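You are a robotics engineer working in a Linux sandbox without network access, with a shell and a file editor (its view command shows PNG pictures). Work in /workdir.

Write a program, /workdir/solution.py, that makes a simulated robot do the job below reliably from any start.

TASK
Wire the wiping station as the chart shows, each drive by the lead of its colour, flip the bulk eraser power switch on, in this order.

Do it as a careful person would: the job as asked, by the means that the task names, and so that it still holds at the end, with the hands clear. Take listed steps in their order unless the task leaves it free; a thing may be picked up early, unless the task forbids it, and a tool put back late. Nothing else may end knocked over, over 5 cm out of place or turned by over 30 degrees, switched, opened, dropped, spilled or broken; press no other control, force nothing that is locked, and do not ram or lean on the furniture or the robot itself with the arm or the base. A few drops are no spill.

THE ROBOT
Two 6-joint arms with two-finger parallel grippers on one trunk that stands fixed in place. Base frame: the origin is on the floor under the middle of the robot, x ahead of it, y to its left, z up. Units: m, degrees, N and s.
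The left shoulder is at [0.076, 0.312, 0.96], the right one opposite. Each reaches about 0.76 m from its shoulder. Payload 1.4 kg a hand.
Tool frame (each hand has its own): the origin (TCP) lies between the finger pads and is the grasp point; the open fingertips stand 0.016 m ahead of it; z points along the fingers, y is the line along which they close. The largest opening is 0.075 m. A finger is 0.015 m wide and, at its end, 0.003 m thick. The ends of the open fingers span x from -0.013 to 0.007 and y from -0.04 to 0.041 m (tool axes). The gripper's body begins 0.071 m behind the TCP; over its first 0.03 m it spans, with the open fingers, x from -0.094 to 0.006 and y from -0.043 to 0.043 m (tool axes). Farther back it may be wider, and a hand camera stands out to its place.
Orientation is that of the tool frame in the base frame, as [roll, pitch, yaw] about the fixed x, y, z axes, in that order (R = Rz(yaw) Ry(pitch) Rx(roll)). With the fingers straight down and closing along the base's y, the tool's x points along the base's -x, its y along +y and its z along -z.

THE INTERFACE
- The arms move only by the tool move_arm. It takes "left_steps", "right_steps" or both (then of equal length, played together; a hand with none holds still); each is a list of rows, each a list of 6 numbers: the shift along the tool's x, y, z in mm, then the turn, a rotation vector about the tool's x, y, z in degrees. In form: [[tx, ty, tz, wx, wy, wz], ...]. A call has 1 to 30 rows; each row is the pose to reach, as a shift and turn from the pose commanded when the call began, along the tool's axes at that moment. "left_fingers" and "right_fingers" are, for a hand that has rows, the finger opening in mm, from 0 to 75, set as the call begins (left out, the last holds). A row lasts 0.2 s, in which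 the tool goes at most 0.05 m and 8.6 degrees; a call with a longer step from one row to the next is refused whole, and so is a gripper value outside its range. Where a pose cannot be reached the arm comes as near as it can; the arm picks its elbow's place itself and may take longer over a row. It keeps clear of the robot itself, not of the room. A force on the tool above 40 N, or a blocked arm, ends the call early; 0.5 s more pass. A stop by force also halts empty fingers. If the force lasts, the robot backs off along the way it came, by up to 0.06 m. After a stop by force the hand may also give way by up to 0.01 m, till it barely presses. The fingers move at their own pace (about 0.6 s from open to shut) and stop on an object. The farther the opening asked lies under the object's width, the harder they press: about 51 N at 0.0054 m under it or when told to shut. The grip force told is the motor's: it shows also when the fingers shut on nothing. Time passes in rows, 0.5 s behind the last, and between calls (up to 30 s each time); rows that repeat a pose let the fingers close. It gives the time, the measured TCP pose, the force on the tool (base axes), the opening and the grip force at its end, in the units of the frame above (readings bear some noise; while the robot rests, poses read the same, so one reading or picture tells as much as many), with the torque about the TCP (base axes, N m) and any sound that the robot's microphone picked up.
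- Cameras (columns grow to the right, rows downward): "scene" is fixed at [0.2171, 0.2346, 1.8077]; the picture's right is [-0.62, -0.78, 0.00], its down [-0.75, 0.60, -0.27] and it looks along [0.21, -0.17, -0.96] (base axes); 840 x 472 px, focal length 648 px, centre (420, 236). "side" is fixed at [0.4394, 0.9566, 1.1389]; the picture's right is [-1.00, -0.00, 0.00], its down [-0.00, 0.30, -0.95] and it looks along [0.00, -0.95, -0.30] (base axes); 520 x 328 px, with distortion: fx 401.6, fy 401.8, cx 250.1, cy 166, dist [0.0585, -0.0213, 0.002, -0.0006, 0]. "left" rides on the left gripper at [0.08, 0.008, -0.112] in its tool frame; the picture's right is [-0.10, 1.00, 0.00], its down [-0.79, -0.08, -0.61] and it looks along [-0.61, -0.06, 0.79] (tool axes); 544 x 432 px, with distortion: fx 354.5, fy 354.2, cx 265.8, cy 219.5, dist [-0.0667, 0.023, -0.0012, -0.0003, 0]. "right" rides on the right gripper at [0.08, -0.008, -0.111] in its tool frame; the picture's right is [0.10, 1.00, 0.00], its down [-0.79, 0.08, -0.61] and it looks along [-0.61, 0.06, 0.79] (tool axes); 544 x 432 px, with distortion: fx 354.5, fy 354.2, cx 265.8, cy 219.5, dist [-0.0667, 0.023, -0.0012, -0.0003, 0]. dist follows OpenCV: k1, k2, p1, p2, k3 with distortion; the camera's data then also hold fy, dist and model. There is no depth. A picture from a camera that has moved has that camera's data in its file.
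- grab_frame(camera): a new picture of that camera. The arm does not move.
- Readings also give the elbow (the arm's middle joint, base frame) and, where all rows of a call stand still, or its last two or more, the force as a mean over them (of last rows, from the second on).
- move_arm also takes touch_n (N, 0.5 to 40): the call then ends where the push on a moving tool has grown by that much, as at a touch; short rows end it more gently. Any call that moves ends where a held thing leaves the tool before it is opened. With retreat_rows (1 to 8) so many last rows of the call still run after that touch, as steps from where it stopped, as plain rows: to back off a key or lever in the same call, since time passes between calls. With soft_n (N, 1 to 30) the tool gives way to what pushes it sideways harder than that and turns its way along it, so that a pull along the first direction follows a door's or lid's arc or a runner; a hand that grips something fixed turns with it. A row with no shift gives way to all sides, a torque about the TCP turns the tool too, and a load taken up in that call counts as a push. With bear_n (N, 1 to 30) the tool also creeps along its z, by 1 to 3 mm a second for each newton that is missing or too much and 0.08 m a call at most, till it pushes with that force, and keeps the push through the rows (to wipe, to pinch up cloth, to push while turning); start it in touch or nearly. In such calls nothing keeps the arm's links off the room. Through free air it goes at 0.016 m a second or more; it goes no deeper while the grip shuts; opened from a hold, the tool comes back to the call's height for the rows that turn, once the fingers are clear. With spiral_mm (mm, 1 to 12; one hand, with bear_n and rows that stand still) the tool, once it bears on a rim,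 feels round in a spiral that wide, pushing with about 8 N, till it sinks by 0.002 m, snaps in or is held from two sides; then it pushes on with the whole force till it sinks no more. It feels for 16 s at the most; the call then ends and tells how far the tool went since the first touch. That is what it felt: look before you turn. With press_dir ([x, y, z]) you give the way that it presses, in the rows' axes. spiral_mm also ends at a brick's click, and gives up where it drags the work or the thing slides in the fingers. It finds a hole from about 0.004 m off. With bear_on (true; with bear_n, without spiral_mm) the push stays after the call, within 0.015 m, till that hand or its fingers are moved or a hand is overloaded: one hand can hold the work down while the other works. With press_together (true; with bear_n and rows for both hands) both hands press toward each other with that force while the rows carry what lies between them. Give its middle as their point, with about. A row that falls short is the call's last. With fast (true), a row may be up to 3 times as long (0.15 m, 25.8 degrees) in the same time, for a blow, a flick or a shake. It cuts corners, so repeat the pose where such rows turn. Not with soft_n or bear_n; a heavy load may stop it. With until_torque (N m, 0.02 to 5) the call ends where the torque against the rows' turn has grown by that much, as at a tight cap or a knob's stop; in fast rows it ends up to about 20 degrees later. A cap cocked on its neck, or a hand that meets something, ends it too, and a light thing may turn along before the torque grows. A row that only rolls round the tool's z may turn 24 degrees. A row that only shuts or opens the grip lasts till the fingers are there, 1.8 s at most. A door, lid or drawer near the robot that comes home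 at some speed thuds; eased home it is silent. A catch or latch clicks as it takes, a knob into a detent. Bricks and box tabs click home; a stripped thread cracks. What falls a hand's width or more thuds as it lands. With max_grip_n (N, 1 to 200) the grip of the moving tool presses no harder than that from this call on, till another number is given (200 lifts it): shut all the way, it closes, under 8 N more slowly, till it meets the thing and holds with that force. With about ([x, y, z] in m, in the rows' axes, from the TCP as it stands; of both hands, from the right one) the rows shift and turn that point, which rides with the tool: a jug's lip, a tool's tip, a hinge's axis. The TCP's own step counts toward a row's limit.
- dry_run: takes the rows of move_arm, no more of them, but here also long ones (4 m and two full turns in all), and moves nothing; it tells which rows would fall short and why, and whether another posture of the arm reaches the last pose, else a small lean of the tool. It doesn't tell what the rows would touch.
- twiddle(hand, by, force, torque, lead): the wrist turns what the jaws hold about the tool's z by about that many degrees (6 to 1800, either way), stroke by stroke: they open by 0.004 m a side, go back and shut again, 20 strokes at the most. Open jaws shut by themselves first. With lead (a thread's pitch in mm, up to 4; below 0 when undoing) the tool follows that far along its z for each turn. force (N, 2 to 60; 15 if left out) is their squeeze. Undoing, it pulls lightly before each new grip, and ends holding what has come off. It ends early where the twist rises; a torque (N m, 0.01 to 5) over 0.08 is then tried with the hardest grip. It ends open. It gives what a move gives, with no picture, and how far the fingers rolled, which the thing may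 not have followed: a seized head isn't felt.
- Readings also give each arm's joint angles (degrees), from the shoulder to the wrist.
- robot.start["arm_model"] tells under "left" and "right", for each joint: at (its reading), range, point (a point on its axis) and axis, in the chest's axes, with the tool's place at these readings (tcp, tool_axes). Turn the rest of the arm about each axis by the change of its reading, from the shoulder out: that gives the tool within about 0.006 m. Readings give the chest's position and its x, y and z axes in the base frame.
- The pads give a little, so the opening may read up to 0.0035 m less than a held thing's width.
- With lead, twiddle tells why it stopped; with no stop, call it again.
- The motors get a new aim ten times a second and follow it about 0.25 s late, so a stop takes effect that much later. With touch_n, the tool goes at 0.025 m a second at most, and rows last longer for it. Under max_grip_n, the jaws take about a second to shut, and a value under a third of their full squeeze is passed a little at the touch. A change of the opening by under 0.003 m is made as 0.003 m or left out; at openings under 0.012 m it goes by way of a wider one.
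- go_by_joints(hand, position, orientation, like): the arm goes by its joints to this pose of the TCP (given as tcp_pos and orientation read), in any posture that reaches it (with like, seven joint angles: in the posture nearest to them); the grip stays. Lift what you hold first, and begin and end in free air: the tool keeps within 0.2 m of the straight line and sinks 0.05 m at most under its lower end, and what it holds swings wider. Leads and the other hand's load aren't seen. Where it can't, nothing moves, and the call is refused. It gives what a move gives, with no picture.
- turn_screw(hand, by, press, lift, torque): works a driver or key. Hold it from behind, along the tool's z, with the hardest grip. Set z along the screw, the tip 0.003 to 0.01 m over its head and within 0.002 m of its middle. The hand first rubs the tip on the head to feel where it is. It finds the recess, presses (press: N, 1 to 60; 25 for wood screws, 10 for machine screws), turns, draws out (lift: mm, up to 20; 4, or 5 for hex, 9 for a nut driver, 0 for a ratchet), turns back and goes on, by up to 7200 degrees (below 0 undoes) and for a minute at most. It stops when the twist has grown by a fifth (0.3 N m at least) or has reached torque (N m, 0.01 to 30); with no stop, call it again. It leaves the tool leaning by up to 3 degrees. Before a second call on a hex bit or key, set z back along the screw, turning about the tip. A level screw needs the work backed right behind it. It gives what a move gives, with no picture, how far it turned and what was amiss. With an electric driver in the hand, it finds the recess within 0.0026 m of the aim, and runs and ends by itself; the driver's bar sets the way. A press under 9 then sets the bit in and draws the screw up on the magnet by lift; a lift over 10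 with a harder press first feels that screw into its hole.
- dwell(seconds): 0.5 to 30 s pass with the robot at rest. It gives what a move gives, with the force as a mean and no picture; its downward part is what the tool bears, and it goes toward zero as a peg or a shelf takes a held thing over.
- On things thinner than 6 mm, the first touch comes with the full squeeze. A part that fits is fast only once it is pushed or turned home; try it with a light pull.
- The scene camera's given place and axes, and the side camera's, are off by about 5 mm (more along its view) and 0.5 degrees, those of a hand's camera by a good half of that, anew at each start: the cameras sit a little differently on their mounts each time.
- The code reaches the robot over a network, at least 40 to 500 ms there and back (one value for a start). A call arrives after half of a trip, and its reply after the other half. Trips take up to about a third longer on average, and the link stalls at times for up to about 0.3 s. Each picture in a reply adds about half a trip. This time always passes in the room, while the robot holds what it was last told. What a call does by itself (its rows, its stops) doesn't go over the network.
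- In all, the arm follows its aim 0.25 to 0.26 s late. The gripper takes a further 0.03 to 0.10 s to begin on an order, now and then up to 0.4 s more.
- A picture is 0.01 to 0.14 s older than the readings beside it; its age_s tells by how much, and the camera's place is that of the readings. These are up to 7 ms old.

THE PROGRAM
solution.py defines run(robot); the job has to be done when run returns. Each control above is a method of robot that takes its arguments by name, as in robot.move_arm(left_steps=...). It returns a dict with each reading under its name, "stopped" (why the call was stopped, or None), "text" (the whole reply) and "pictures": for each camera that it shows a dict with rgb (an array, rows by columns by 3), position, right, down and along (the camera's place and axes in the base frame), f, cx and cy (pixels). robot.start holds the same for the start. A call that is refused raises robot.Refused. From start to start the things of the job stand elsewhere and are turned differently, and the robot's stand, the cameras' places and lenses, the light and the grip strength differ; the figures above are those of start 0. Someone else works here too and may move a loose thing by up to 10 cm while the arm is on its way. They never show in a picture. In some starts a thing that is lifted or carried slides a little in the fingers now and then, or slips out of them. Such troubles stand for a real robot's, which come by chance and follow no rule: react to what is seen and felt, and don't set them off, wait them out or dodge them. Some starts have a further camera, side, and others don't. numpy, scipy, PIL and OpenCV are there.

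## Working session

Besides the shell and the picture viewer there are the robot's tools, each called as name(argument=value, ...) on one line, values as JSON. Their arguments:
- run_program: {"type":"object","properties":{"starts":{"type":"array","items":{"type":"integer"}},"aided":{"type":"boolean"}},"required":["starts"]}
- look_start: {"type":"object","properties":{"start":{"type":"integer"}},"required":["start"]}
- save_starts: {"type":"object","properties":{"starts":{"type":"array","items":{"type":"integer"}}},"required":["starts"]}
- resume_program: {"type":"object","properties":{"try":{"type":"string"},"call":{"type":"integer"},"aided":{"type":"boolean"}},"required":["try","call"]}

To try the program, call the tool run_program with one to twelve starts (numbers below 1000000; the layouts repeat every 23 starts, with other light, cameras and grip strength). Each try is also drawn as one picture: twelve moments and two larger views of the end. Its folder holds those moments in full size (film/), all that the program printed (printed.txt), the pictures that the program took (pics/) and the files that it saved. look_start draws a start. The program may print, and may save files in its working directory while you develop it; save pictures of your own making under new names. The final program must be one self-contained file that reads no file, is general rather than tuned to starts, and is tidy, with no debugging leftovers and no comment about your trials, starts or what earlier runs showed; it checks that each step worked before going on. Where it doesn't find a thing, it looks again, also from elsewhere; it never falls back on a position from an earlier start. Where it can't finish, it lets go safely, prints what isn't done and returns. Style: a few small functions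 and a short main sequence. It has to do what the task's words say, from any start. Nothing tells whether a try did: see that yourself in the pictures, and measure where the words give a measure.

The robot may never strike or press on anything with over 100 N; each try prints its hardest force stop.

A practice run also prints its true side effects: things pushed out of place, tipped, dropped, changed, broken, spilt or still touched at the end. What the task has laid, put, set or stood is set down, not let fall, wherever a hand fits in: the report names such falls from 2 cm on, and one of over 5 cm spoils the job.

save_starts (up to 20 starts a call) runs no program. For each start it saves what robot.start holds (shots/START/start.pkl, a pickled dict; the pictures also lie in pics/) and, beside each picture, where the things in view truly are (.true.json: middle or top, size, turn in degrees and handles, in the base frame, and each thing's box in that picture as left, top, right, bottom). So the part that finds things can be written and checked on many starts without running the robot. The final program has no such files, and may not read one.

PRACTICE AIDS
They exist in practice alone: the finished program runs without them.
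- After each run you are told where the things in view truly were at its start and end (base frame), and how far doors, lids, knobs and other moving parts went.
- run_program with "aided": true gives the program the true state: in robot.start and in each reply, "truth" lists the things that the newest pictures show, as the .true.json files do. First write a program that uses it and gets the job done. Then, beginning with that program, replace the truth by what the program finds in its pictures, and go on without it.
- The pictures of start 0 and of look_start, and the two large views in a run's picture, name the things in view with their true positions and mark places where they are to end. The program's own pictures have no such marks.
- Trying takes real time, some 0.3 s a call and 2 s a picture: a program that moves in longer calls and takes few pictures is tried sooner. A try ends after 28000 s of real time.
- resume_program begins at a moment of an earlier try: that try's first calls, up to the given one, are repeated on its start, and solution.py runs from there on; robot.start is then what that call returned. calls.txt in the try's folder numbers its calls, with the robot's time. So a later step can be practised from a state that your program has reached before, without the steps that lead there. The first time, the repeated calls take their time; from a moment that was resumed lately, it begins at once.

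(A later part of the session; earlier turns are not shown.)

```bash
cd /workdir && cat vis.py plug.py devx.py tmp/c5.py
```

```text
from core import *
from itertools import product
from scipy.optimize import linear_sum_assignment
from scipy.ndimage import gaussian_filter1d, maximum_filter1d


def block(low, high, bevel=0):
    """Corners of a bevelled box, from sizes in mm."""
    middle, half = np.add(low, high) / 2, np.subtract(high, low) / 2
    return np.array([middle + signs * (half - bevel * (1 - axis))
                     for signs in product((-1, 1), repeat=3) for axis in np.eye(3)]) / 1000


FINGER = np.array([[[6, 0, 15.5], [6, 2.8, 15.5], [-7, 0, 15.5]], [[6, 0, -10.5], [6, 7.2, -10.5], [-25, 0, -10.5]],
                   [[6, 0, -60.5], [6, 27.8, -60.5], [-60, 0, -60.5]]]) / 1000


def fingers(width):
    return [((FINGER[k:k + 2].reshape(-1, 3) + [0, width / 2, 0]) * [1, s, 1], "black") for s in (1, -1) for k in (0, 1)]


def placed(picture):
    axes = Rotation.from_matrix(np.transpose([picture[k] for k in ("right", "down", "along")]))
    return frame(picture["position"], axes.as_matrix())


class View:
    """A picture of a hand camera, with the poses of hand and camera, and what the gripper leaves free of it."""

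    def __init__(self, picture, hand, mount, width=None):
        self.hand, self.eye = hand, hand @ mount
        self.rgb = np.float32(picture["rgb"])
        self.lens = picture
        self.free = np.ones(self.rgb.shape[:2], np.float32)
        half = max(43, 28 + 500 * (width or 0))
        palm = block([-94, -half, -80], [6, half, -66])
        for corners in [palm] + ([] if width is None else [part for part, _ in fingers(width)]):
            cv2.fillConvexPoly(self.free, cv2.convexHull(np.int32(self.pixels(at(self.hand, corners)))), 0)
        self.free = cv2.erode(self.free, np.ones((5, 5)))

    def pixels(self, points):
        p = at(inv(self.eye), points)
        x, y = (p[..., k] / np.maximum(p[..., 2], 0.005) for k in (0, 1))
        k1, k2, p1, p2, k3 = self.lens["dist"]
        r = np.minimum(x * x + y * y, 2)
        bulge = 1 + r * (k1 + r * (k2 + r * k3)) + 2 * (p1 * y + p2 * x)
        return np.stack([self.lens["f"] * (x * bulge + p2 * r) + self.lens["cx"],
                         self.lens["fy"] * (y * bulge + p1 * r) + self.lens["cy"]], -1)


def sample(image, pixels):
    flat = np.float32(pixels).reshape(len(pixels), -1, 2)
    return cv2.remap(image, flat, None, cv2.INTER_LINEAR).reshape(pixels.shape[:-1] + image.shape[2:])


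HUES = {"red": (357, 11), "orange": (24, 11), "yellow": (50, 12), "green": (130, 35), "blue": (223, 12)}


def ramp(x, low, high):
    return np.clip((x - low) / (high - low), 0, 1)


def likeness(rgb, colour):
    """How much each pixel looks like paint of this colour, from 0 to 1."""
    hue, saturation, value = cv2.split(cv2.cvtColor(rgb, cv2.COLOR_RGB2HSV))
    if colour in HUES:
        middle, width = HUES[colour]
        return ramp(abs((hue - middle + 180) % 360 - 180), 1.3 * width, 0.7 * width) * ramp(saturation * value / (value + 20), 0.2, 0.35)
    plain = ramp(saturation * value / (value + 20), 0.3, 0.15)
    return plain * {"white": ramp(value, 60, 130), "black": ramp(value, 150, 90), "metal": 1}[colour]


def outline(view, parts, pose):
    """Short visible pieces of the outline of convex parts: their ends, outward normals, lengths and colours."""
    colours = sorted({colour for _, colour in parts})
    paint, pieces = np.zeros_like(view.free), []
    for corners, colour in sorted(parts, key=lambda part: -norm(at(pose, part[0].mean(0)) - view.eye[:3, 3])):
        uv = view.pixels(at(pose, corners))
        ring = cv2.convexHull(np.float32(uv), returnPoints=False).ravel()
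        cv2.fillConvexPoly(paint, np.int32(uv[ring] * 8), colours.index(colour) + 1, shift=3)
        for a, b in zip(ring, np.roll(ring, -1)):
            length = norm(uv[b] - uv[a])
            count = int(min(np.ceil(length / 14), 20) * (length > 3))
            stops = np.linspace(corners[a], corners[b], count + 1)
            normal = (uv[b] - uv[a])[::-1] * [1, -1] / max(length, 1)
            pieces += [(stops[i:i + 2], normal, length / count, colours.index(colour) + 1) for i in range(count)]
    ends, normals, lengths, labels = map(np.array, zip(*pieces))
    middles = view.pixels(at(pose, ends.mean(1)))
    inner, outer = (sample(paint, np.round(middles + px * normals)) for px in (-2, 2))
    seen = (inner == labels) & (outer != labels) & (sample(view.free, middles) > 0.9)
    return ends[seen], normals[seen], np.minimum(lengths[seen] / 14, 1), np.array(colours)[labels[seen] - 1]


def evidence(view, pose, ends, normals, colours, step):
    """For each piece, how much the picture looks like its edge at 81 shifts along the normal."""
    along = view.pixels(at(pose, ends[:, :1] + np.linspace(0.1, 0.9, 5)[:, None] * (ends[:, 1:] - ends[:, :1])))
    pad = max(int(4 / step), 20)
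    across = np.arange(-40 - pad, 41 + pad)[:, None] * step * normals[:, None]
    rgb = sample(view.rgb, along[:, :, None] + across[:, None]).mean(1)
    blur = lambda a, px: gaussian_filter1d(a, max(px / step, 0.5), axis=1)
    edge = norm(np.gradient(blur(rgb, 0.6), axis=1), axis=2) / step
    edge = edge / (np.sqrt(blur(edge ** 2, 3)) + 3)
    inside = np.zeros_like(edge)
    for colour in set(colours):
        inside[colours == colour] = likeness(rgb[colours == colour], colour)
    inside = blur(inside, 1)
    before, after = (np.roll(inside, k * int(2.5 / step + 0.5), 1) for k in (1, -1))
    region = -gaussian_filter1d(inside, 8, axis=1, order=1) * 20
    table = edge * (0.25 + 0.25 * before + 0.25 * np.maximum(before - after, 0)) + region * min(2 * step, 1)
    return (table * sample(view.free, along[:, 2, None] + across))[:, pad:-pad]


def moved(pose, change):
    return pose @ frame(change[:3], rot(change[3:]))


def fit(views, parts, pose, spread, reaches=(12, 5, 3)):
    """The pose near the given one at which the parts' outline fits the pictures best, and how well it does."""
    dice, change, spread = np.random.default_rng(0), np.zeros(6), np.array(spread, float)
    for reach in reaches:
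        now, step = moved(pose, change * spread), reach / 40
        pieces = [(view, *outline(view, parts, now)) for view in views]
        if min(len(ends) for _, ends, *_ in pieces) < 6:
            return pose, 0
        weights = np.concatenate([lengths for *_, lengths, _ in pieces])
        table = np.concatenate([evidence(view, now, ends, normals, colours, step) for view, ends, normals, _, colours in pieces])
        place = lambda T: np.concatenate([(view.pixels(at(T, ends.mean(1))) * normals).sum(1) for view, ends, normals, *_ in pieces])
        slopes = (np.array([place(moved(pose, (change + 0.01 * e) * spread)) for e in np.eye(6)]) - place(now)) / 0.01
        mean, cov = np.zeros(6), inv(np.eye(6) + slopes @ slopes.T / len(table) / (reach / 3) ** 2)
        for soften in np.r_[np.linspace(4, 0.5, 8), [0.5] * 6]:
            soft = np.pad(gaussian_filter1d(table * weights[:, None], soften, axis=1), ((0, 0), (1, 1)))
            tries = dice.multivariate_normal(mean, cov, 500)
            shifts = np.clip(tries @ slopes / step + 41.5, 0, 82).astype(int)
            scores = soft[np.arange(len(table)), shifts].sum(1)
            best = tries[np.argsort(((change + tries) ** 2).sum(1) / 4 - scores)[:40]]
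            mean, cov = best.mean(0), 0.25 * cov + np.cov(best.T)
        change += mean
    return moved(pose, change * spread), scores.max() / weights.sum()
from station import *
from copy import copy


def cone(low, low_radius, high, high_radius):
    return np.array([rot(0, 0, a) @ [r, 0, z] for z, r in ((low, low_radius), (high, high_radius)) for a in range(0, 360, 30)]) / 1000


BODY, METAL = block([-4.9, -8.5, -12.6], [4.9, 8.5, 11.9], 1.6), block([-2.7, -6, -21.5], [2.7, 6, -10.6], 0.5)
RELIEF, CABLE = cone(11.9, 3.76, 21.5, 2.6), cone(21.5, 1.9, 38, 1.9)
TIP, EDGE = np.array([0, 0, -0.0215]), np.array([-0.002, 0, -0.0215])


def plug_parts(colour):
    return [(BODY, colour), (METAL, "metal"), (RELIEF, colour), (CABLE, colour)]


def strokes(image, noise):
    """Edges as vectors at twice their angle, so that either contrast counts alike, and their strength."""
    gx, gy = (cv2.Sobel(np.atleast_3d(image), cv2.CV_32F, *d).reshape(image.shape[:2] + (-1,)) / 8 for d in ((1, 0), (0, 1)))
    xx, xy, yy = (gx * gx).sum(2), (gx * gy).sum(2), (gy * gy).sum(2)
    strength = np.sqrt(xx + yy) + 1e-6
    scale = 1 / strength / (np.sqrt(cv2.GaussianBlur(xx + yy, (0, 0), 2.5)) + noise)
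    return np.dstack([(xx - yy) * scale, 2 * xy * scale, (xx + yy) * scale])


def plug_stencil(view, pose):
    """Weights for strokes and colour round a plug at this pose, and the pixel of their corner."""
    rings = [view.pixels(at(pose, part)) for part in (METAL, BODY, RELIEF, CABLE)]
    corner = np.concatenate(rings).min(0).astype(int) - 8
    shape = np.zeros((np.concatenate(rings).max(0).astype(int) + 8 - corner)[::-1], np.uint8)
    for ring, shade in zip(rings, (100, 200, 200, 200)):
        cv2.fillConvexPoly(shape, cv2.convexHull(np.int32((ring - corner) * 8)), shade, cv2.LINE_AA, 3)
    edges, paint = strokes(np.float32(shape), 3), np.float32(shape > 150)
    core, halo = cv2.erode(paint, np.ones((7, 7))), cv2.dilate(paint, np.ones((13, 13))) * (shape == 0)
    share = lambda a: a / (a.sum() + 1e-6)
    return np.dstack([edges[..., :2] / edges[..., 2].sum(), -0.3 * share(core), share(paint) - share(halo)]), corner


def plug_maps(view, colour):
    paint = likeness(view.rgb, colour) * (0.15 if colour == "white" else 0.6)
    maps = cv2.GaussianBlur(np.dstack([strokes(view.rgb, 3), paint]) * view.free[..., None], (0, 0), 0.8)
    return cv2.copyMakeBorder(maps, *[600] * 4, cv2.BORDER_CONSTANT)


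def match_plug(view, maps, pose, px):
    """How well a plug of this pose shows within px pixels of its place, and the pose shifted there."""
    stencil, (u, v) = plug_stencil(view, pose)
    window = maps[600 + v - px:600 + v + px + len(stencil), 600 + u - px:600 + u + px + stencil.shape[1]]
    _, score, _, place = cv2.minMaxLoc(cv2.matchTemplate(window, np.float32(stencil), cv2.TM_CCORR))
    depth = at(inv(view.eye), pose[:3, 3])[2]
    return score, frame(view.eye[:3, :2] @ np.subtract(place, px) * depth / view.lens["f"]) @ pose


def find_plug(view, colour, guess, far, tilt):
    """The pose of a hanging plug within about far (m) and tilt (degrees) of the guess, and how well it fits."""
    maps, eye = plug_maps(view, colour), view.eye[:3, 3]
    ray = guess[:3, 3] - eye
    px, sizes = int(min(far / norm(ray) * view.lens["f"], 200)), int(far / norm(ray) / 0.08)
    heading = np.degrees(np.arctan2(ray[1], ray[0]))
    roll = np.degrees(np.arctan2(*(rot(0, 0, -heading) @ guess[:3, 2])[1:] * [-1, 1]))
    tries = product(1.08 ** np.arange(-sizes, sizes + 1), roll + np.arange(-tilt, tilt + 1, 7), (0, 45, 90, 135))
    poses = [frame(eye + scale * ray, rot(0, 0, heading) @ rot(a, 0, 0) @ rot(0, 0, b)) for scale, a, b in tries]
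    found = sorted((match_plug(view, maps, pose, px) for pose in poses), key=lambda match: -match[0])
    fits = [fit([view], plug_parts(colour), pose, [0.008] * 3 + [5, 5, 20], (6, 3, 2)) + (score,) for score, pose in found[:3]]
    pose, quality, score = max(fits, key=lambda f: f[1] + f[2])
    find_plug.dbg = quality, score  #D
    return pose, quality + score + 0.35 * (colour == "white")


def cross_plug(views, poses, colour):
    """The pose of a plug that was found in two views, and how far their rays miss each other."""
    eyes = [view.eye[:3, 3] for view in views]
    rays = [(pose[:3, 3] - eye) / norm(pose[:3, 3] - eye) for pose, eye in zip(poses, eyes)]
    across = [np.eye(3) - np.outer(ray, ray) for ray in rays]
    middle = np.linalg.solve(sum(across), sum(A @ eye for A, eye in zip(across, eyes)))
    axis = np.cross(*[np.cross(ray, pose[:3, 2]) for ray, pose in zip(rays, poses)])
    upright = frame(middle, Rotation.align_vectors([axis * np.sign(axis[2])], [[0, 0, 1]])[0].as_matrix())
    misses, views = [A @ (middle - eye) for A, eye in zip(across, eyes)], [copy(view) for view in views]
    for view, miss in zip(views, misses):
        view.eye = frame(miss) @ view.eye
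    maps, turned = [plug_maps(view, colour) for view in views], [moved(upright, [0] * 5 + [yaw]) for yaw in range(0, 180, 12)]
    scores = [sum(match_plug(view, m, pose, 2)[0] for view, m in zip(views, maps)) / 2 for pose in turned]
    fits = [fit(views, plug_parts(colour), turned[k], [0.002] * 3 + [3, 3, 10], (4, 2, 2)) + (scores[k],) for k in np.argsort(scores)[-3:]]
    cross_plug.dbg = fits, scores  #D
    return max(fits, key=lambda f: f[1] + f[2])[0], norm(misses[0] - misses[1])
import sys, os, pickle, time
np.set_printoptions(precision=4, suppress=True, linewidth=170)
CAP=1000
class Stop(BaseException): pass
class Rec:
    """wraps the robot: records replies, logs calls"""
    def __init__(s,robot,verbose=True):
        s.r=robot; s.start=robot.start; s.Refused=robot.Refused; s.last=robot.start; s.n=0; s.t0=time.time(); s.verbose=verbose; s.tag=''; s.truth=[]
        s.f=open('rec.pkl','wb'); pickle.dump(('start',{},robot.start),s.f)
        n=os.getcwd().split('start')[-1]; s.first=1-2*(int(n)%2) if n.isdigit() else 1
    def __getattr__(s,name):
        def call(**k):
            f,names=sys._getframe(1),[]
            while f: names.append(f.f_code.co_name); f=f.f_back
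            where=[n for n in names if n not in('look','look_past_fingers','approach','play','move','grip','together','wait','anchor')][0]
            if s.last['t']>CAP and not os.environ.get('FAKE'): raise Stop
            try: r=getattr(s.r,name)(**k)
            except s.Refused as e: print('REFUSED',name,where,str(e)[:200]); raise
            s.n+=1
            pickle.dump((name,k,{a:b for a,b in r.items() if a!='pictures'}),s.f); s.f.flush()
            if 'left_tcp_pos' in r:
                s.last=r
                hs=[h for h in ('left','right') if h+'_steps' in k or k.get('hand')==h]
                if s.verbose: print(f"  #{s.n} {name[:4]} t={r['t']} ({time.time()-s.t0:.0f}s)",*[f"{h[0]}:{r[h+'_tcp_pos']} w={r[h+'_grip_width']} F={r[h+'_ft_force']}" for h in hs],where,r['stopped'] or '',r.get('heard') or '')
                if r['stopped'] or r.get('heard') not in(None,'','snap','click'): print('EVENT',s.n,where,r['stopped'],r.get('heard'))
            if name=='grab_frame':
                tr=r.get('truth') or []; s.truth=tr['things'] if isinstance(tr,dict) else tr
                s.tag=f"{s.n:03d}_{k['camera'][0]}{where}"+('' if 'look_past_fingers' not in names else 'A' if s.last[k['camera']+'_grip_width']<.03 else 'B')
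                pics={c:dict(p,rgb=cv2.imencode('.jpg',p['rgb'],[cv2.IMWRITE_JPEG_QUALITY,97,cv2.IMWRITE_JPEG_SAMPLING_FACTOR,cv2.IMWRITE_JPEG_SAMPLING_FACTOR_444])[1]) for c,p in r['pictures'].items()}
                pickle.dump(dict(r,pictures=pics,last={a:b for a,b in s.last.items() if a!='pictures'},tag=s.tag),open(f"p{s.tag}.pkl",'wb'))
            return r
        return call
    def near(s,col,T):
        P=[t for t in s.truth if t['name']==col+' drive plug']
        if not P: return ''
        t=min(P,key=lambda t:np.linalg.norm(t['centre']-T[:3,3])); return f"TRUE {t['centre']} y{(t['yaw']-90+90)%180-90:.0f} t{t['tilt']}"
    def check(s,name,arms,*rest):
        print('CHECK',name,s.n,arms.state['t']); pickle.dump(({k:v for k,v in arms.__dict__.items() if k not in('robot','state')},[dict(vars(x)) if isinstance(x,Station) else x for x in rest]),open(f'c{s.n:03d}_{name}.pkl','wb'))
def restore(rb,f):
    d,rest=pickle.load(open(f,'rb')); a=Arms.__new__(Arms); a.__dict__.update(d); a.robot=rb; a.state=rb.start
    st=Station(); st.__dict__.update(rest[0]); return (a,st,*rest[1:])
job_run=run
def run(robot):
    if not os.environ.get('FAKE'): sys.stdout=open('log.txt','w',buffering=1)
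    try: job_run(Rec(robot,not os.environ.get('FAKE')))
    except Stop: print('CAPPED')
import sys,re; sys.path.insert(0,'/workdir'); sys.path.insert(0,'/workdir/tmp')
from c4 import *
# x, y0, z0, y1, z1, weight
L=np.array([[-2.4,-4.5,-21.5,4.5,-21.5,1],[-4,-4.5,-12.6,4.5,-12.6,1],[-3.3,-6.5,11.9,-4.5,11.9,.5],[-3.3,4.5,11.9,6.5,11.9,.5],
 [-2.3,-6,-20,-6,-14,1],[-2.3,6,-20,6,-14,1],[-3.3,-8.5,-10,-8.5,10,1],[-3.3,8.5,-10,8.5,10,1],[0,-3.6,13,-2.7,20.5,.5],[0,3.6,13,2.7,20.5,.5]])
P=np.linspace(L[:,[0,1,2]],L[:,[0,3,4]],7,axis=1)/1000
def table(v,shifts,blur=.8,noise=1.):
    rgb=cv2.GaussianBlur(np.sqrt(v.rgb),(0,0),blur)
    gx,gy=cv2.Sobel(rgb,5,1,0),cv2.Sobel(rgb,5,0,1)
    uv=v.pixels(at(v.hand@HELD,shifts[:,None,None]+P)); d=uv[0,:,-1]-uv[0,:,0]; d/=norm(d,axis=1)[:,None]
    g=sample(gx,uv).mean(2)*d[:,1:]-sample(gy,uv).mean(2)*d[:,:1]
    return norm(g,axis=2)
if __name__=='__main__':
  S=np.moveaxis(np.mgrid[-.02:.0141:.001,-.0006:.0007:.0006,-.014:.011:.0003],0,-1).reshape(-1,3)
  out=[]
  for r,V in data():
    out.append((r,np.float16([table(v,S) for v in V])))
  pickle.dump((S,out),open('tmp/heldtab.pkl','wb'))
```

```bash
cd /workdir && cat station.py leads.py chart.py dv.py; cat tmp/sum.py
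```

```text
from vis import *
from scipy.optimize import least_squares

COLOURS = list(HUES) + ["white"]
ROW = (2.5 - np.arange(6))[:, None] * [0, 1, 0]
DRIVES, PORTS = 0.044 * ROW, 0.038 * ROW
DRIVE = block([-26, -11, -70], [51.6, 11, 0], 2.6)
DIGITS = PORTS + np.transpose([[-29, -28.4, -28.2, -28.3, -27.9, -28.3], [0.4, 0.5, 0.1, -0.2, 0.5, 0.7], [0] * 6]) / 1000
SWITCH = np.array([-0.003, -0.1298, 0.009])


def rack_parts(order):
    return [(DRIVE + place, colour) for place, colour in zip(DRIVES, order)]


def scan(view, image, points, middle, far, step):
    """What the image shows at the points of a thing, for each place around middle where it may stand."""
    grid = np.stack(np.meshgrid(*[np.arange(-r, r, step) for r in far], [0]), -1).reshape(-1, 3)
    turns = [rot(0, 0, yaw) for yaw in range(-18, 19, 3)]
    shown = np.concatenate([sample(image, view.pixels(at(middle, grid[:, None] + points.reshape(-1, 3) @ R.T))) for R in turns])
    pose = lambda k: middle @ frame(grid[k % len(grid)], turns[k // len(grid)])
    return shown.reshape((-1,) + points.shape[:-1] + image.shape[2:]), pose


def find_rack(view):
    """The rack's pose and its drives' colours from left to right."""
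    maps = np.dstack([cv2.blur(likeness(view.rgb, colour), (5, 5)) * view.free for colour in COLOURS])
    spots = np.array([[-26, 0, -60], [-26, 0, -30], [-23, -6, 0], [-23, 6, 0], [45, -6, 0], [45, 6, 0]]) / 1000
    shown, pose = scan(view, maps, DRIVES[:, None] + spots, frame([0.58, 0.04, TABLE + 0.105]), (0.08, 0.12), 0.007)
    shown = shown.mean(2)
    best = (shown.max(1) @ [1, 1, 1, 1, 1, 0.3]).argmax()
    order = [COLOURS[k] for k in linear_sum_assignment(-shown[best])[1]]
    pose, quality = fit([view], rack_parts(order), pose(best), [0.015] * 3 + [3] * 3, (20, 10, 5, 3))
    return pose, order, quality


def sheet(low, high, step=0.001):
    """A grid of points in the plane z = 0."""
    return np.moveaxis(np.mgrid[low[0]:high[0]:step, low[1]:high[1]:step, :1][..., 0], 0, -1)


def white_print(view):
    light = view.rgb.min(2)
    return ramp(light / (cv2.morphologyEx(light, cv2.MORPH_OPEN, np.ones((25, 25))) + 20), 1.25, 1.9) * view.free


def fit_digits(view, pose, spread):
    """The pose near the given one at which the hub's digits fit the picture, and how many of them do."""
    light, change, spread = view.rgb.min(2), np.zeros(6), np.array(spread, float)
    patch = sheet((-0.012, -0.012), (0.0121, 0.0121), 0.0005).reshape(-1, 3)
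    for tolerance in (10, 5, 2, 1, 1):
        now = moved(pose, change * spread)
        pixels = view.pixels(at(now, DIGITS[:, None] + patch))
        shown = sample(light, pixels)
        ground, white = np.percentile(shown, (40, 95), axis=1)[..., None]
        ink = ramp((shown - ground) / (white - ground + 1), 0.3, 0.7)
        place = lambda T, points=DIGITS: view.pixels(at(T, points)).ravel()
        misses = place(now, DIGITS + ink @ patch / (ink.sum(1)[:, None] + 1e-6)) - place(now)
        seen = (abs(ink.mean(1) - 0.19) < 0.06) & (white > 1.3 * ground)[:, 0] & (sample(view.free, pixels).mean(1) > 0.95)
        weights = seen / (1 + (norm(misses.reshape(6, 2), axis=1) / tolerance) ** 2)
        slopes = np.array([place(moved(pose, (change + 0.01 * e) * spread)) - place(now) for e in np.eye(6)]) / 0.01
        weighted = slopes * np.repeat(weights, 2)
        change += np.linalg.solve(weighted @ slopes.T + 0.25 * np.eye(6), weighted @ misses - 0.25 * change)
    return moved(pose, change * spread), (weights > 0.3).sum()


def find_hub(view, guess, far):
    """The hub's pose within far (ahead, aside) of the guess, and how many of its digits were seen."""
    maps = np.dstack([cv2.GaussianBlur(a, (0, 0), 4) for a in (white_print(view), likeness(view.rgb, "red"))])
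    spots = np.r_[DIGITS, DIGITS + [0, 0.019, 0], [SWITCH]]
    shown, pose = scan(view, maps, spots, guess, far, 0.004)
    best = (shown[:, :6, 0].sum(1) - shown[:, 6:12, 0].sum(1) + shown[:, 12, 1]).argmax()
    return fit_digits(view, pose(best), [0.01, 0.01, 0.0001, 0.05, 0.05, 3])


def switch_lean(view, hub):
    """How far behind the row of ports the red lever's middle shows."""
    around = sheet((-0.03, -0.015), (0.03, 0.015)) + SWITCH * [0, 1, 1]
    red = sample(likeness(view.rgb, "red"), view.pixels(at(hub, around)))
    return (red * around[..., 0]).sum() / (red.sum() + 1e-6)


def calibrate(sights):
    """Both arms' joint offsets, the rack's pose and the worst misfit, from joint readings with hand poses in the rack's axes."""
    unpack = lambda x: (dict(zip(SIDES, x[:12].reshape(2, 6))), frame(x[12:15] / 100 + [0.58, 0.04, TABLE + 0.104], rot(0, 0, x[15])))

    def misfits(x):
        offsets, rack = unpack(x)
        errors = [inv(forward(side, q + offsets[side])) @ rack @ hand for side, q, hand in sights]
        doubts = np.tile([1.5, 0.5, 0.8, 1.8, 1.5, 2.7], 2)
        return np.r_[np.ravel([np.r_[E[:3, 3] / 0.002, turn_of(E) / 0.4] for E in errors]), x[:12] / doubts, x[14] / 0.5]

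    best = least_squares(misfits, np.zeros(16))
    return *unpack(best.x), abs(best.fun).max()
from station import *
from collections import namedtuple
from scipy.spatial import cKDTree

MAT = np.array([76, 126, 156])
PAINTS = {"red": (200, 50, 52), "orange": (235, 130, 55), "yellow": (230, 205, 65), "green": (62, 140, 78),
          "blue": (60, 100, 190), "white": (225, 228, 228)}
FINGERTIP = np.array([0, 0, 0.016])
HAND = np.array([[x, s * y, z] for x, y, z in ((-94, 43, -71), (-60, 50, -60), (-25, 25, -10), (6, 20, 15), (100, 30, -110))
                 for s in (-1, 0, 1)]) / 1000


def disc(size):
    return cv2.getStructuringElement(cv2.MORPH_ELLIPSE, (size, size))


def opened(mask, size):
    return cv2.morphologyEx(np.uint8(mask), cv2.MORPH_OPEN, disc(size), borderValue=0)


def table_map(view, middle, far):
    """Points of the table in steps of 1 mm, and the number of the lead colour at each (0: mat, -1: anything else)."""
    points = sheet((-far, -far), (far, far)) + middle
    pixels = view.pixels(points)
    rgb = sample(view.rgb, pixels) * (sample(view.free, pixels) > 0.99)[..., None]
    rgb *= MAT / np.median(np.r_[rgb[rgb[..., 2] > 1.25 * rgb[..., 0] + 5], [MAT]], 0)
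    known = [(s * MAT, 0) for s in np.linspace(0.45, 1.25, 9)] + [(np.full(3, grey), -1) for grey in range(0, 160, 25)]
    known += [(s * (a * np.array(PAINTS[colour]) + (1 - a) * MAT), k + 1) for k, colour in enumerate(COLOURS)
              for a in (1.15, 1, 0.8, 0.6) for s in (0.7, 0.85, 1, 1.15)]
    weigh = np.float32([[0.2, 0.2, 0.2], [0.7, -0.7, 0], [0.4, 0.4, -0.8]]).T
    shades = np.float32([shade for shade, _ in known]) @ weigh
    labels = np.array([label for _, label in known])[(rgb @ weigh @ shades.T - (shades ** 2).sum(1) / 2).argmax(2)]
    bare, mat = np.argwhere(opened(labels == 0, 15)), np.zeros(labels.shape, np.uint8)
    if len(bare):
        cv2.fillConvexPoly(mat, cv2.convexHull(np.int32(bare[:, ::-1])), 1)
    table_map.dbg = rgb  #D
    return points, np.where(mat > cv2.dilate(opened(labels != 0, 35), disc(9)), labels, -1)


def cable_spots(labels, colour):
    """Places on a cable: the pixel, the heading away from the nearer plug, the way to that plug and the room beside it."""
    mask, taken = opened(labels == COLOURS.index(colour) + 1, 2), np.argwhere(opened(labels != 0, 2))
    wide, reached, way = cv2.dilate(mask, disc(5)), cv2.dilate(opened(mask, 11), disc(17)), np.full(mask.shape, 0.02)
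    for _ in range(70):
        way += 0.002 * (1 - reached)
        reached |= cv2.dilate(reached, disc(5)) & wide
    own = np.argwhere(mask)
    for pixel in own[way[mask > 0] > 0.035][::16]:
        piece = own[norm(own - pixel, axis=1) < 12]
        offsets = piece - piece.mean(0)
        sizes, axes = np.linalg.eigh(offsets.T @ offsets / len(piece))
        if sizes[0] > 4 or sizes[1] < 30:
            continue
        along = axes[:, 1] * (1 if offsets @ axes[:, 1] @ way[tuple(piece.T)] > 0 else -1)
        aside, ahead = abs((taken - piece.mean(0)) @ axes).T
        room = aside[(ahead < 16) & (aside > 4.5 + ahead / 4)].min(initial=40)
        yield tuple(np.int32(piece.mean(0).round())), np.degrees(np.arctan2(*along[::-1])), way[tuple(pixel)], room / 1000


def breaks(labels, colour):
    """How often a lead is cut by what lies on it."""
    mask = opened(labels == COLOURS.index(colour) + 1, 2)
    pieces = cv2.connectedComponents(mask | cv2.dilate(opened(labels < 0, 15), disc(9)))[1]
    return (np.bincount(pieces[mask > 0], minlength=1) > 170).sum() - 1


def clearance(T, rack, hub):
    """How far the hand stays from the rack, the hub and the chart behind them."""
    hand = at(T, HAND)
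    gaps = [max(0.63, T[0, 3] + 0.05) + 0.3 * (hand[:, 2] - TABLE) - hand[:, 0]]
    for pose, low, high in zip((rack, hub), ([-37, -134, -105], [-50, -149, -30]), ([52, 134, 0], [26, 116, 25])):
        inside = at(inv(pose), hand) * 1000
        gaps.append(norm(inside - inside.clip(low, high), axis=1) / 1000)
    return np.min(gaps)


Pinch = namedtuple("Pinch", "colour pose way room lead")


def plan_pinch(side, view, middle, colours, rack, hub, missed):
    """The best pinch: just behind a plug that lies on the camera's side, or else anywhere (its way is None)."""
    points, labels = table_map(view, middle, 0.25)
    plans = []
    for colour in colours:
        covered = 5 * breaks(labels, colour)
        for pixel, heading, way, room in cable_spots(labels, colour):
            cost = covered + 500 * max(0.02 - room, 0) + 5 * points[pixel][0]
            cost += 3 * sum(norm(points[pixel] - place) < 0.025 for place in missed)
            for off, lean, flip in product(range(-40, 41, 10), range(0, 41, 10), (0, 180)):
                good = 0.05 < way < 0.105 and not flip
                plans.append((cost + (off / 30) ** 2 + lean / 60 + (20 * abs(way - 0.08) if good else 8),
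                              colour, pixel, heading + off + flip, lean, way if good else None, room))
    for cost, colour, pixel, heading, lean, way, room in sorted(plans, key=lambda plan: plan[0])[:6000]:
        T = tool(points[pixel] - [0, 0, 0.003], heading, lean) @ frame([-0.004 if lean else 0, 0, -0.016])
        if clearance(T, rack, hub) > 0.012 and all(slack(side, up(T, dz)) > 8 for dz in (0, -0.03, 0.07)):
            plan_pinch.dbg = cost, heading, lean, labels, points  #D
            return Pinch(colour, T, way, room, points[labels == COLOURS.index(colour) + 1])


def aim_pinch(view, plan):
    """The planned pose put right over the cable; None if the lead does not lie there any more."""
    spot = at(plan.pose, FINGERTIP)
    points, labels = table_map(view, spot + [0, 0, 0.003], 0.14)
    cable = points[(opened(labels == COLOURS.index(plan.colour) + 1, 2) > 0) & (norm(points - spot, axis=2) < 0.05)]
    if len(cable) < 60 or np.percentile(cKDTree(plan.lead[:, :2]).query(cable[:, :2])[0], 80) > 0.025:
        return None
    nearest = cable[norm(cable - spot, axis=1).argmin()]
    shift = (cable[norm(cable - nearest, axis=1) < 0.007].mean(0) - spot) * [1, 1, 0]
    return frame(shift) @ plan.pose if norm(shift) < 0.025 else None
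from station import *


def chart_icons(rgb, colour):
    """The middles of the patches of this colour that have an icon's shape and lie on white paper."""
    count, numbers, sizes, middles = cv2.connectedComponentsWithStats(np.uint8(likeness(rgb, colour) > 0.5))
    paper = likeness(rgb, "white")
    for number in np.flatnonzero((sizes[:, 4] > 200) & (sizes[:, 4] < 2000) & (sizes[:, 2] > 1.5 * sizes[:, 3])):
        grown = [cv2.dilate(np.uint8(numbers == number), np.ones((k, k))) for k in (5, 9)]
        if paper[grown[1] > grown[0]].mean() > 0.7:
            yield (*middles[number], COLOURS.index(colour))


def read_chart(view):
    """The colours of ports 1 to 6, or None. White has a gap in the column, or the end that is not under the title."""
    board = sheet((-0.45, -0.4), (0, 0.55), 0.0015)[..., [2, 1, 0]] * [1, 1, -1] + [0.8, 0, 0.68]
    rgb = sample(view.rgb, view.pixels(board))
    rgb = 200 * rgb / (cv2.morphologyEx(cv2.blur(rgb, (3, 3)), cv2.MORPH_CLOSE, np.ones((15, 75))) + 5)
    read_chart.dbg = rgb, None  #D
    for icons in product(*[chart_icons(rgb, colour) for colour in HUES]):
        icons = np.array(sorted(icons, key=lambda icon: icon[1]))
        steps = np.diff(icons[:, :2], axis=0)
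        step = np.median(steps, 0)
        wide = steps[:, 1] > 1.5 * step[1]
        if wide.sum() > 1 or norm(steps / (1 + wide[:, None]) - step, axis=1).max() > 0.45 * step[1]:
            continue
        letters = lambda place: abs(np.diff(cv2.getRectSubPix(rgb.max(2), (int(2 * step[1]), int(step[1])), tuple(place)))).mean(1).max()
        titled = letters(icons[0, :2] - step) > 0.55 * letters(icons[0, :2] - [2.5 * step[1], 0])
        read_chart.dbg = rgb, np.array([letters(icons[0, :2] - step), letters(icons[-1, :2] + 1.15 * step)]) / letters(icons[0, :2] - [2.5 * step[1], 0])  #D
        order = [COLOURS[int(k)] for k in icons[:, 2]]
        order.insert(wide.argmax() + 1 if wide.any() else 5 * titled, "white")
        return order
import pickle,sys,glob,json,time
sys.path.insert(0,'/workdir/tmp')
from vis import *
from mont import mont
np.set_printoptions(precision=4,suppress=True,linewidth=170)
MOUNT={'left':frame([.08,.008,-.1115],rot(-28.4137,-31.3697,91.7637)),'right':frame([.08,-.008,-.1115],rot(-30.543,-27.7075,81.0959))}
def startview(n,side):
    s=pickle.load(open(f'/workdir/shots/{n}/start.pkl','rb')); p=s['pictures'][side]; return View(p,placed(p)@inv(MOUNT[side]),MOUNT[side])
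def load(f):
    r=pickle.load(open(f,'rb')); side,p=list(r['pictures'].items())[0]
    if p['rgb'].ndim<3: p['rgb']=cv2.imdecode(p['rgb'],1)
    return side,p,r
class Draw:
    def __init__(s,v,k=2,gamma=1): s.v=v; s.k=k; s.im=cv2.resize(((np.clip(v.rgb,0,255)[::-1,::-1,::-1]/255)**gamma*255).astype('u1'),None,fx=k,fy=k,interpolation=cv2.INTER_CUBIC)
    def uv(s,u): return (np.array(s.v.rgb.shape[1::-1])-.5-np.asarray(u))*s.k-.5
    def dots(s,U,c=(255,0,255),r=1):
        for u in s.uv(U).reshape(-1,2): cv2.circle(s.im,tuple(int(a) for a in np.clip(u*16,-1e6,1e6)),int(r*16),c,-1,cv2.LINE_AA,4)
        return s
    def line(s,U,c=(255,0,255),closed=False): cv2.polylines(s.im,[np.int32(s.uv(U)*16)],closed,c,1,cv2.LINE_AA,4); return s
    def crop(s,u,w,h):
        c=s.uv(u); s.im=cv2.getRectSubPix(s.im,(w,h),(float(int(c[0]))+.5,float(int(c[1]))+.5)); return s
    def text(s,t,y=14):
        cv2.putText(s.im,t,(3,y),0,.45,(0,0,0),3); cv2.putText(s.im,t,(3,y),0,.45,(0,255,255),1); return s
def drawfit(d,parts,pose,c=(255,0,255)):
    ends,n,w,col=outline(d.v,parts,pose)
    for e in ends: d.dots(d.v.pixels(at(pose,e.mean(0))),c,1.2)
    return d
def bundle(views,poses,partsf,P,Psig,spread,reaches=(8,6,4,3,3,2,2),groups=None,verbose=False):
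    """joint fit of shape params P (parts=partsf(P,i)) and per-group pose changes"""
    P0=np.array(P,float); P=P0.copy(); Psig=np.array(Psig,float); spread=np.array(spread,float); groups=groups or list(range(len(views))); G=max(groups)+1
    X=np.zeros((G,6)); k=len(P)
    for reach in reaches:
        H=np.diag(np.r_[1/Psig**2,np.tile(1/spread**2,G)]); g=H@np.r_[P0-P,-X.ravel()]; rs=[]
        for i,v in enumerate(views):
            x=X[groups[i]]; T=moved(poses[i],x); parts=partsf(P,i); ends,n,w,col=outline(v,parts,T)
            if len(ends)<3: continue
            tab=evidence(v,T,ends,n,col,reach/40); s=np.arange(-40,41)*reach/40
            j=(tab*np.exp(-.5*(s/reach*1.5)**2)).argmax(1); d=s[j]; w=w*tab[np.arange(len(j)),j]**2*(abs(j-40)<38)/(1+(d/(reach/3))**2)*2
            V=np.concatenate([p[0] for p in parts]); m=ends.mean(1)
            # barycentric of mids on vertex pairs
            W=np.zeros((len(m),len(V))); o=0; best=np.full(len(m),9.)
            for c,_ in parts:
                for a in range(len(c)):
                    e=c-c[a]; L=(e**2).sum(1)+1e-15; t=((m-c[a])@e.T/L).clip(0,1); dist=norm(c[a]+t[...,None]*e-m[:,None],axis=2); b=dist.argmin(1); db=dist.min(1)
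                    for q in np.where(db<best)[0]: best[q]=db[q]; W[q]=0; W[q,o+a]+=1-t[q,b[q]]; W[q,o+b[q]]+=t[q,b[q]]
                o+=len(c)
            f=lambda P,x:(v.pixels(at(moved(poses[i],x),W@np.concatenate([p[0] for p in partsf(P,i)])))*n).sum(1)
            f0=f(P,x); J=np.zeros((len(m),k+6*G))
            for a in range(k): J[:,a]=(f(P+np.eye(k)[a]*1e-5,x)-f0)/1e-5
            for a in range(6): J[:,k+6*groups[i]+a]=(f(P,x+np.eye(6)[a]*1e-5)-f0)/1e-5
            H+=J.T@(J*w[:,None]); g+=J.T@(w*d); rs+=list(d)
        dx=np.linalg.solve(H,g); P+=dx[:k]; X+=dx[k:].reshape(G,6)
        if verbose: print(reach,len(rs),np.median(np.abs(rs)).round(2),(P*1000).round(2))
    return P,X,[moved(T,X[g]) for T,g in zip(poses,groups)]
def calib(pic,side,w=.075):
    v=View(pic,placed(pic)@inv(MOUNT[side]),MOUNT[side]); v.free[330:]=0
    T,q=fit([v],fingers(w),v.hand,[.003,.003,.004,.3,.3,.3],(25,8,3)); return inv(v.hand)@T,q
_cal={}
def offsets(d):
    if d not in _cal:
        f=glob.glob(d+'/c*_cal.pkl'); C=pickle.load(open('/workdir/tmp/CAL.pkl','rb'))
        _cal[d]=dict(pickle.load(open(f[0],'rb'))[0]['offset'],n=int(f[0][-11:-8])) if f else C[d][0] if d in C else {s:np.zeros(6) for s in SIDES}
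    return _cal[d]
def runview(f):
    import os; side,p,r=load(f); d=os.path.dirname(f)
    if (d,side) not in _cal:
        s=pickle.load(open(d+'/rec.pkl','rb'))[2]; _cal[d,side]=calib(s['pictures'][side],side)[0]
    H=placed(p)@inv(MOUNT[side]); H=forward(side,joints(side,H)+offsets(d)[side]*(int(f.split('/')[-1][1:4])>offsets(d).get('n',0)))
    v=View(p,H,inv(_cal[d,side])@MOUNT[side],r['last'][side+'_grip_width']); v.r=r; v.side=side; v.name=f.replace('runs/','').replace('.pkl','').replace('start',''); return v
def merged(fa):
    import re
    n=int(re.search(r'p(\d+)_',fa).group(1)); fb=glob.glob(fa.replace(f'p{n:03d}',f'p{n+2:03d}').replace('A.pkl','B.pkl'))[0]
    shut,view=runview(fa),runview(fb)
    both,fill=shut.free*view.free>0,shut.free>view.free
    view.rgb[fill],view.free[fill]=shut.rgb[fill]*view.rgb[both].mean(0)/shut.rgb[both].mean(0),1
    return view
def recs(d):
    F=open(d+'/rec.pkl','rb')
    while 1:
        try: yield pickle.load(F)
        except EOFError: return
def posed(r,k): return frame(r[k+'_tcp_pos'],Rotation.from_euler('xyz',r[k+'_orientation'],degrees=True).as_matrix())
def commands(d):
    """call number -> (side -> list of commanded poses), reply"""
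    aim={}; out={}
    for n,(name,k,r) in enumerate(recs(d)):
        rows={}
        if name=='go_by_joints': aim[k['hand']]=frame(k['position'],Rotation.from_euler('xyz',k['orientation'],degrees=True).as_matrix())
        for s in SIDES:
            if s+'_steps' in k:
                rows[s]=[aim[s]@frame(np.array(x[:3])/1000,rot(x[3:])) for x in k[s+'_steps']]; aim[s]=rows[s][-1]
        out[n]=rows,r
    return out
import re,sys,glob
for d in sys.argv[1:]:
    out=[]; n=0; t=0; hang=0
    for l in open(d+'/log.txt'):
        m=re.match(r'  #(\d+) \w+ t=([\d.]+)',l)
        if m: n,t=int(m[1]),float(m[2]); continue
        w=l.split()
        if not w: continue
        if w[0]=='plan': out.append(f"\n  #{n} t{t:.0f} {w[2][:3]}/{w[1][0]}"+('*' if 'None' in l else ''))
        elif w[0]=='hang': hang+=1
        elif w[0]=='pinched': out.append(f"p{float(w[1])*1000:.1f}")
        elif w[0]=='present': out.append('P')
        elif w[0]=='CAUGHT': out.append(f"[{hang}]C{float(w[1])*1000:.1f}"); hang=0
        elif w[0]=='held': out.append('g')
        elif len(w)>2 and w[1] in('drive','hub'):
            k=w[2].split('_')[1][1]
            if k in 'ld': out[-1]+=k
        elif w[0]=='SEAT': out[-1]+='S'+'!'*('snap' in l)
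        elif w[0] in('HIGHER','PULL','SLIPPED','LAY','HANG','UNPLUG','EVENT','REFUSED','SWITCH','CAPPED','Not','Traceback'):
            out.append((f"[{hang}]" if hang else '')+f"{w[0]}#{n}"+(':'+' '.join(w[1:])[:60] if w[0] in('EVENT','SLIPPED','REFUSED','Not') else ':'+' '.join(w[1:3]+w[-1:])[:24] if w[0]=='SWITCH' else '')); hang=0
    print(d[5:],f"t{t:.0f}",' '.join(out))
```

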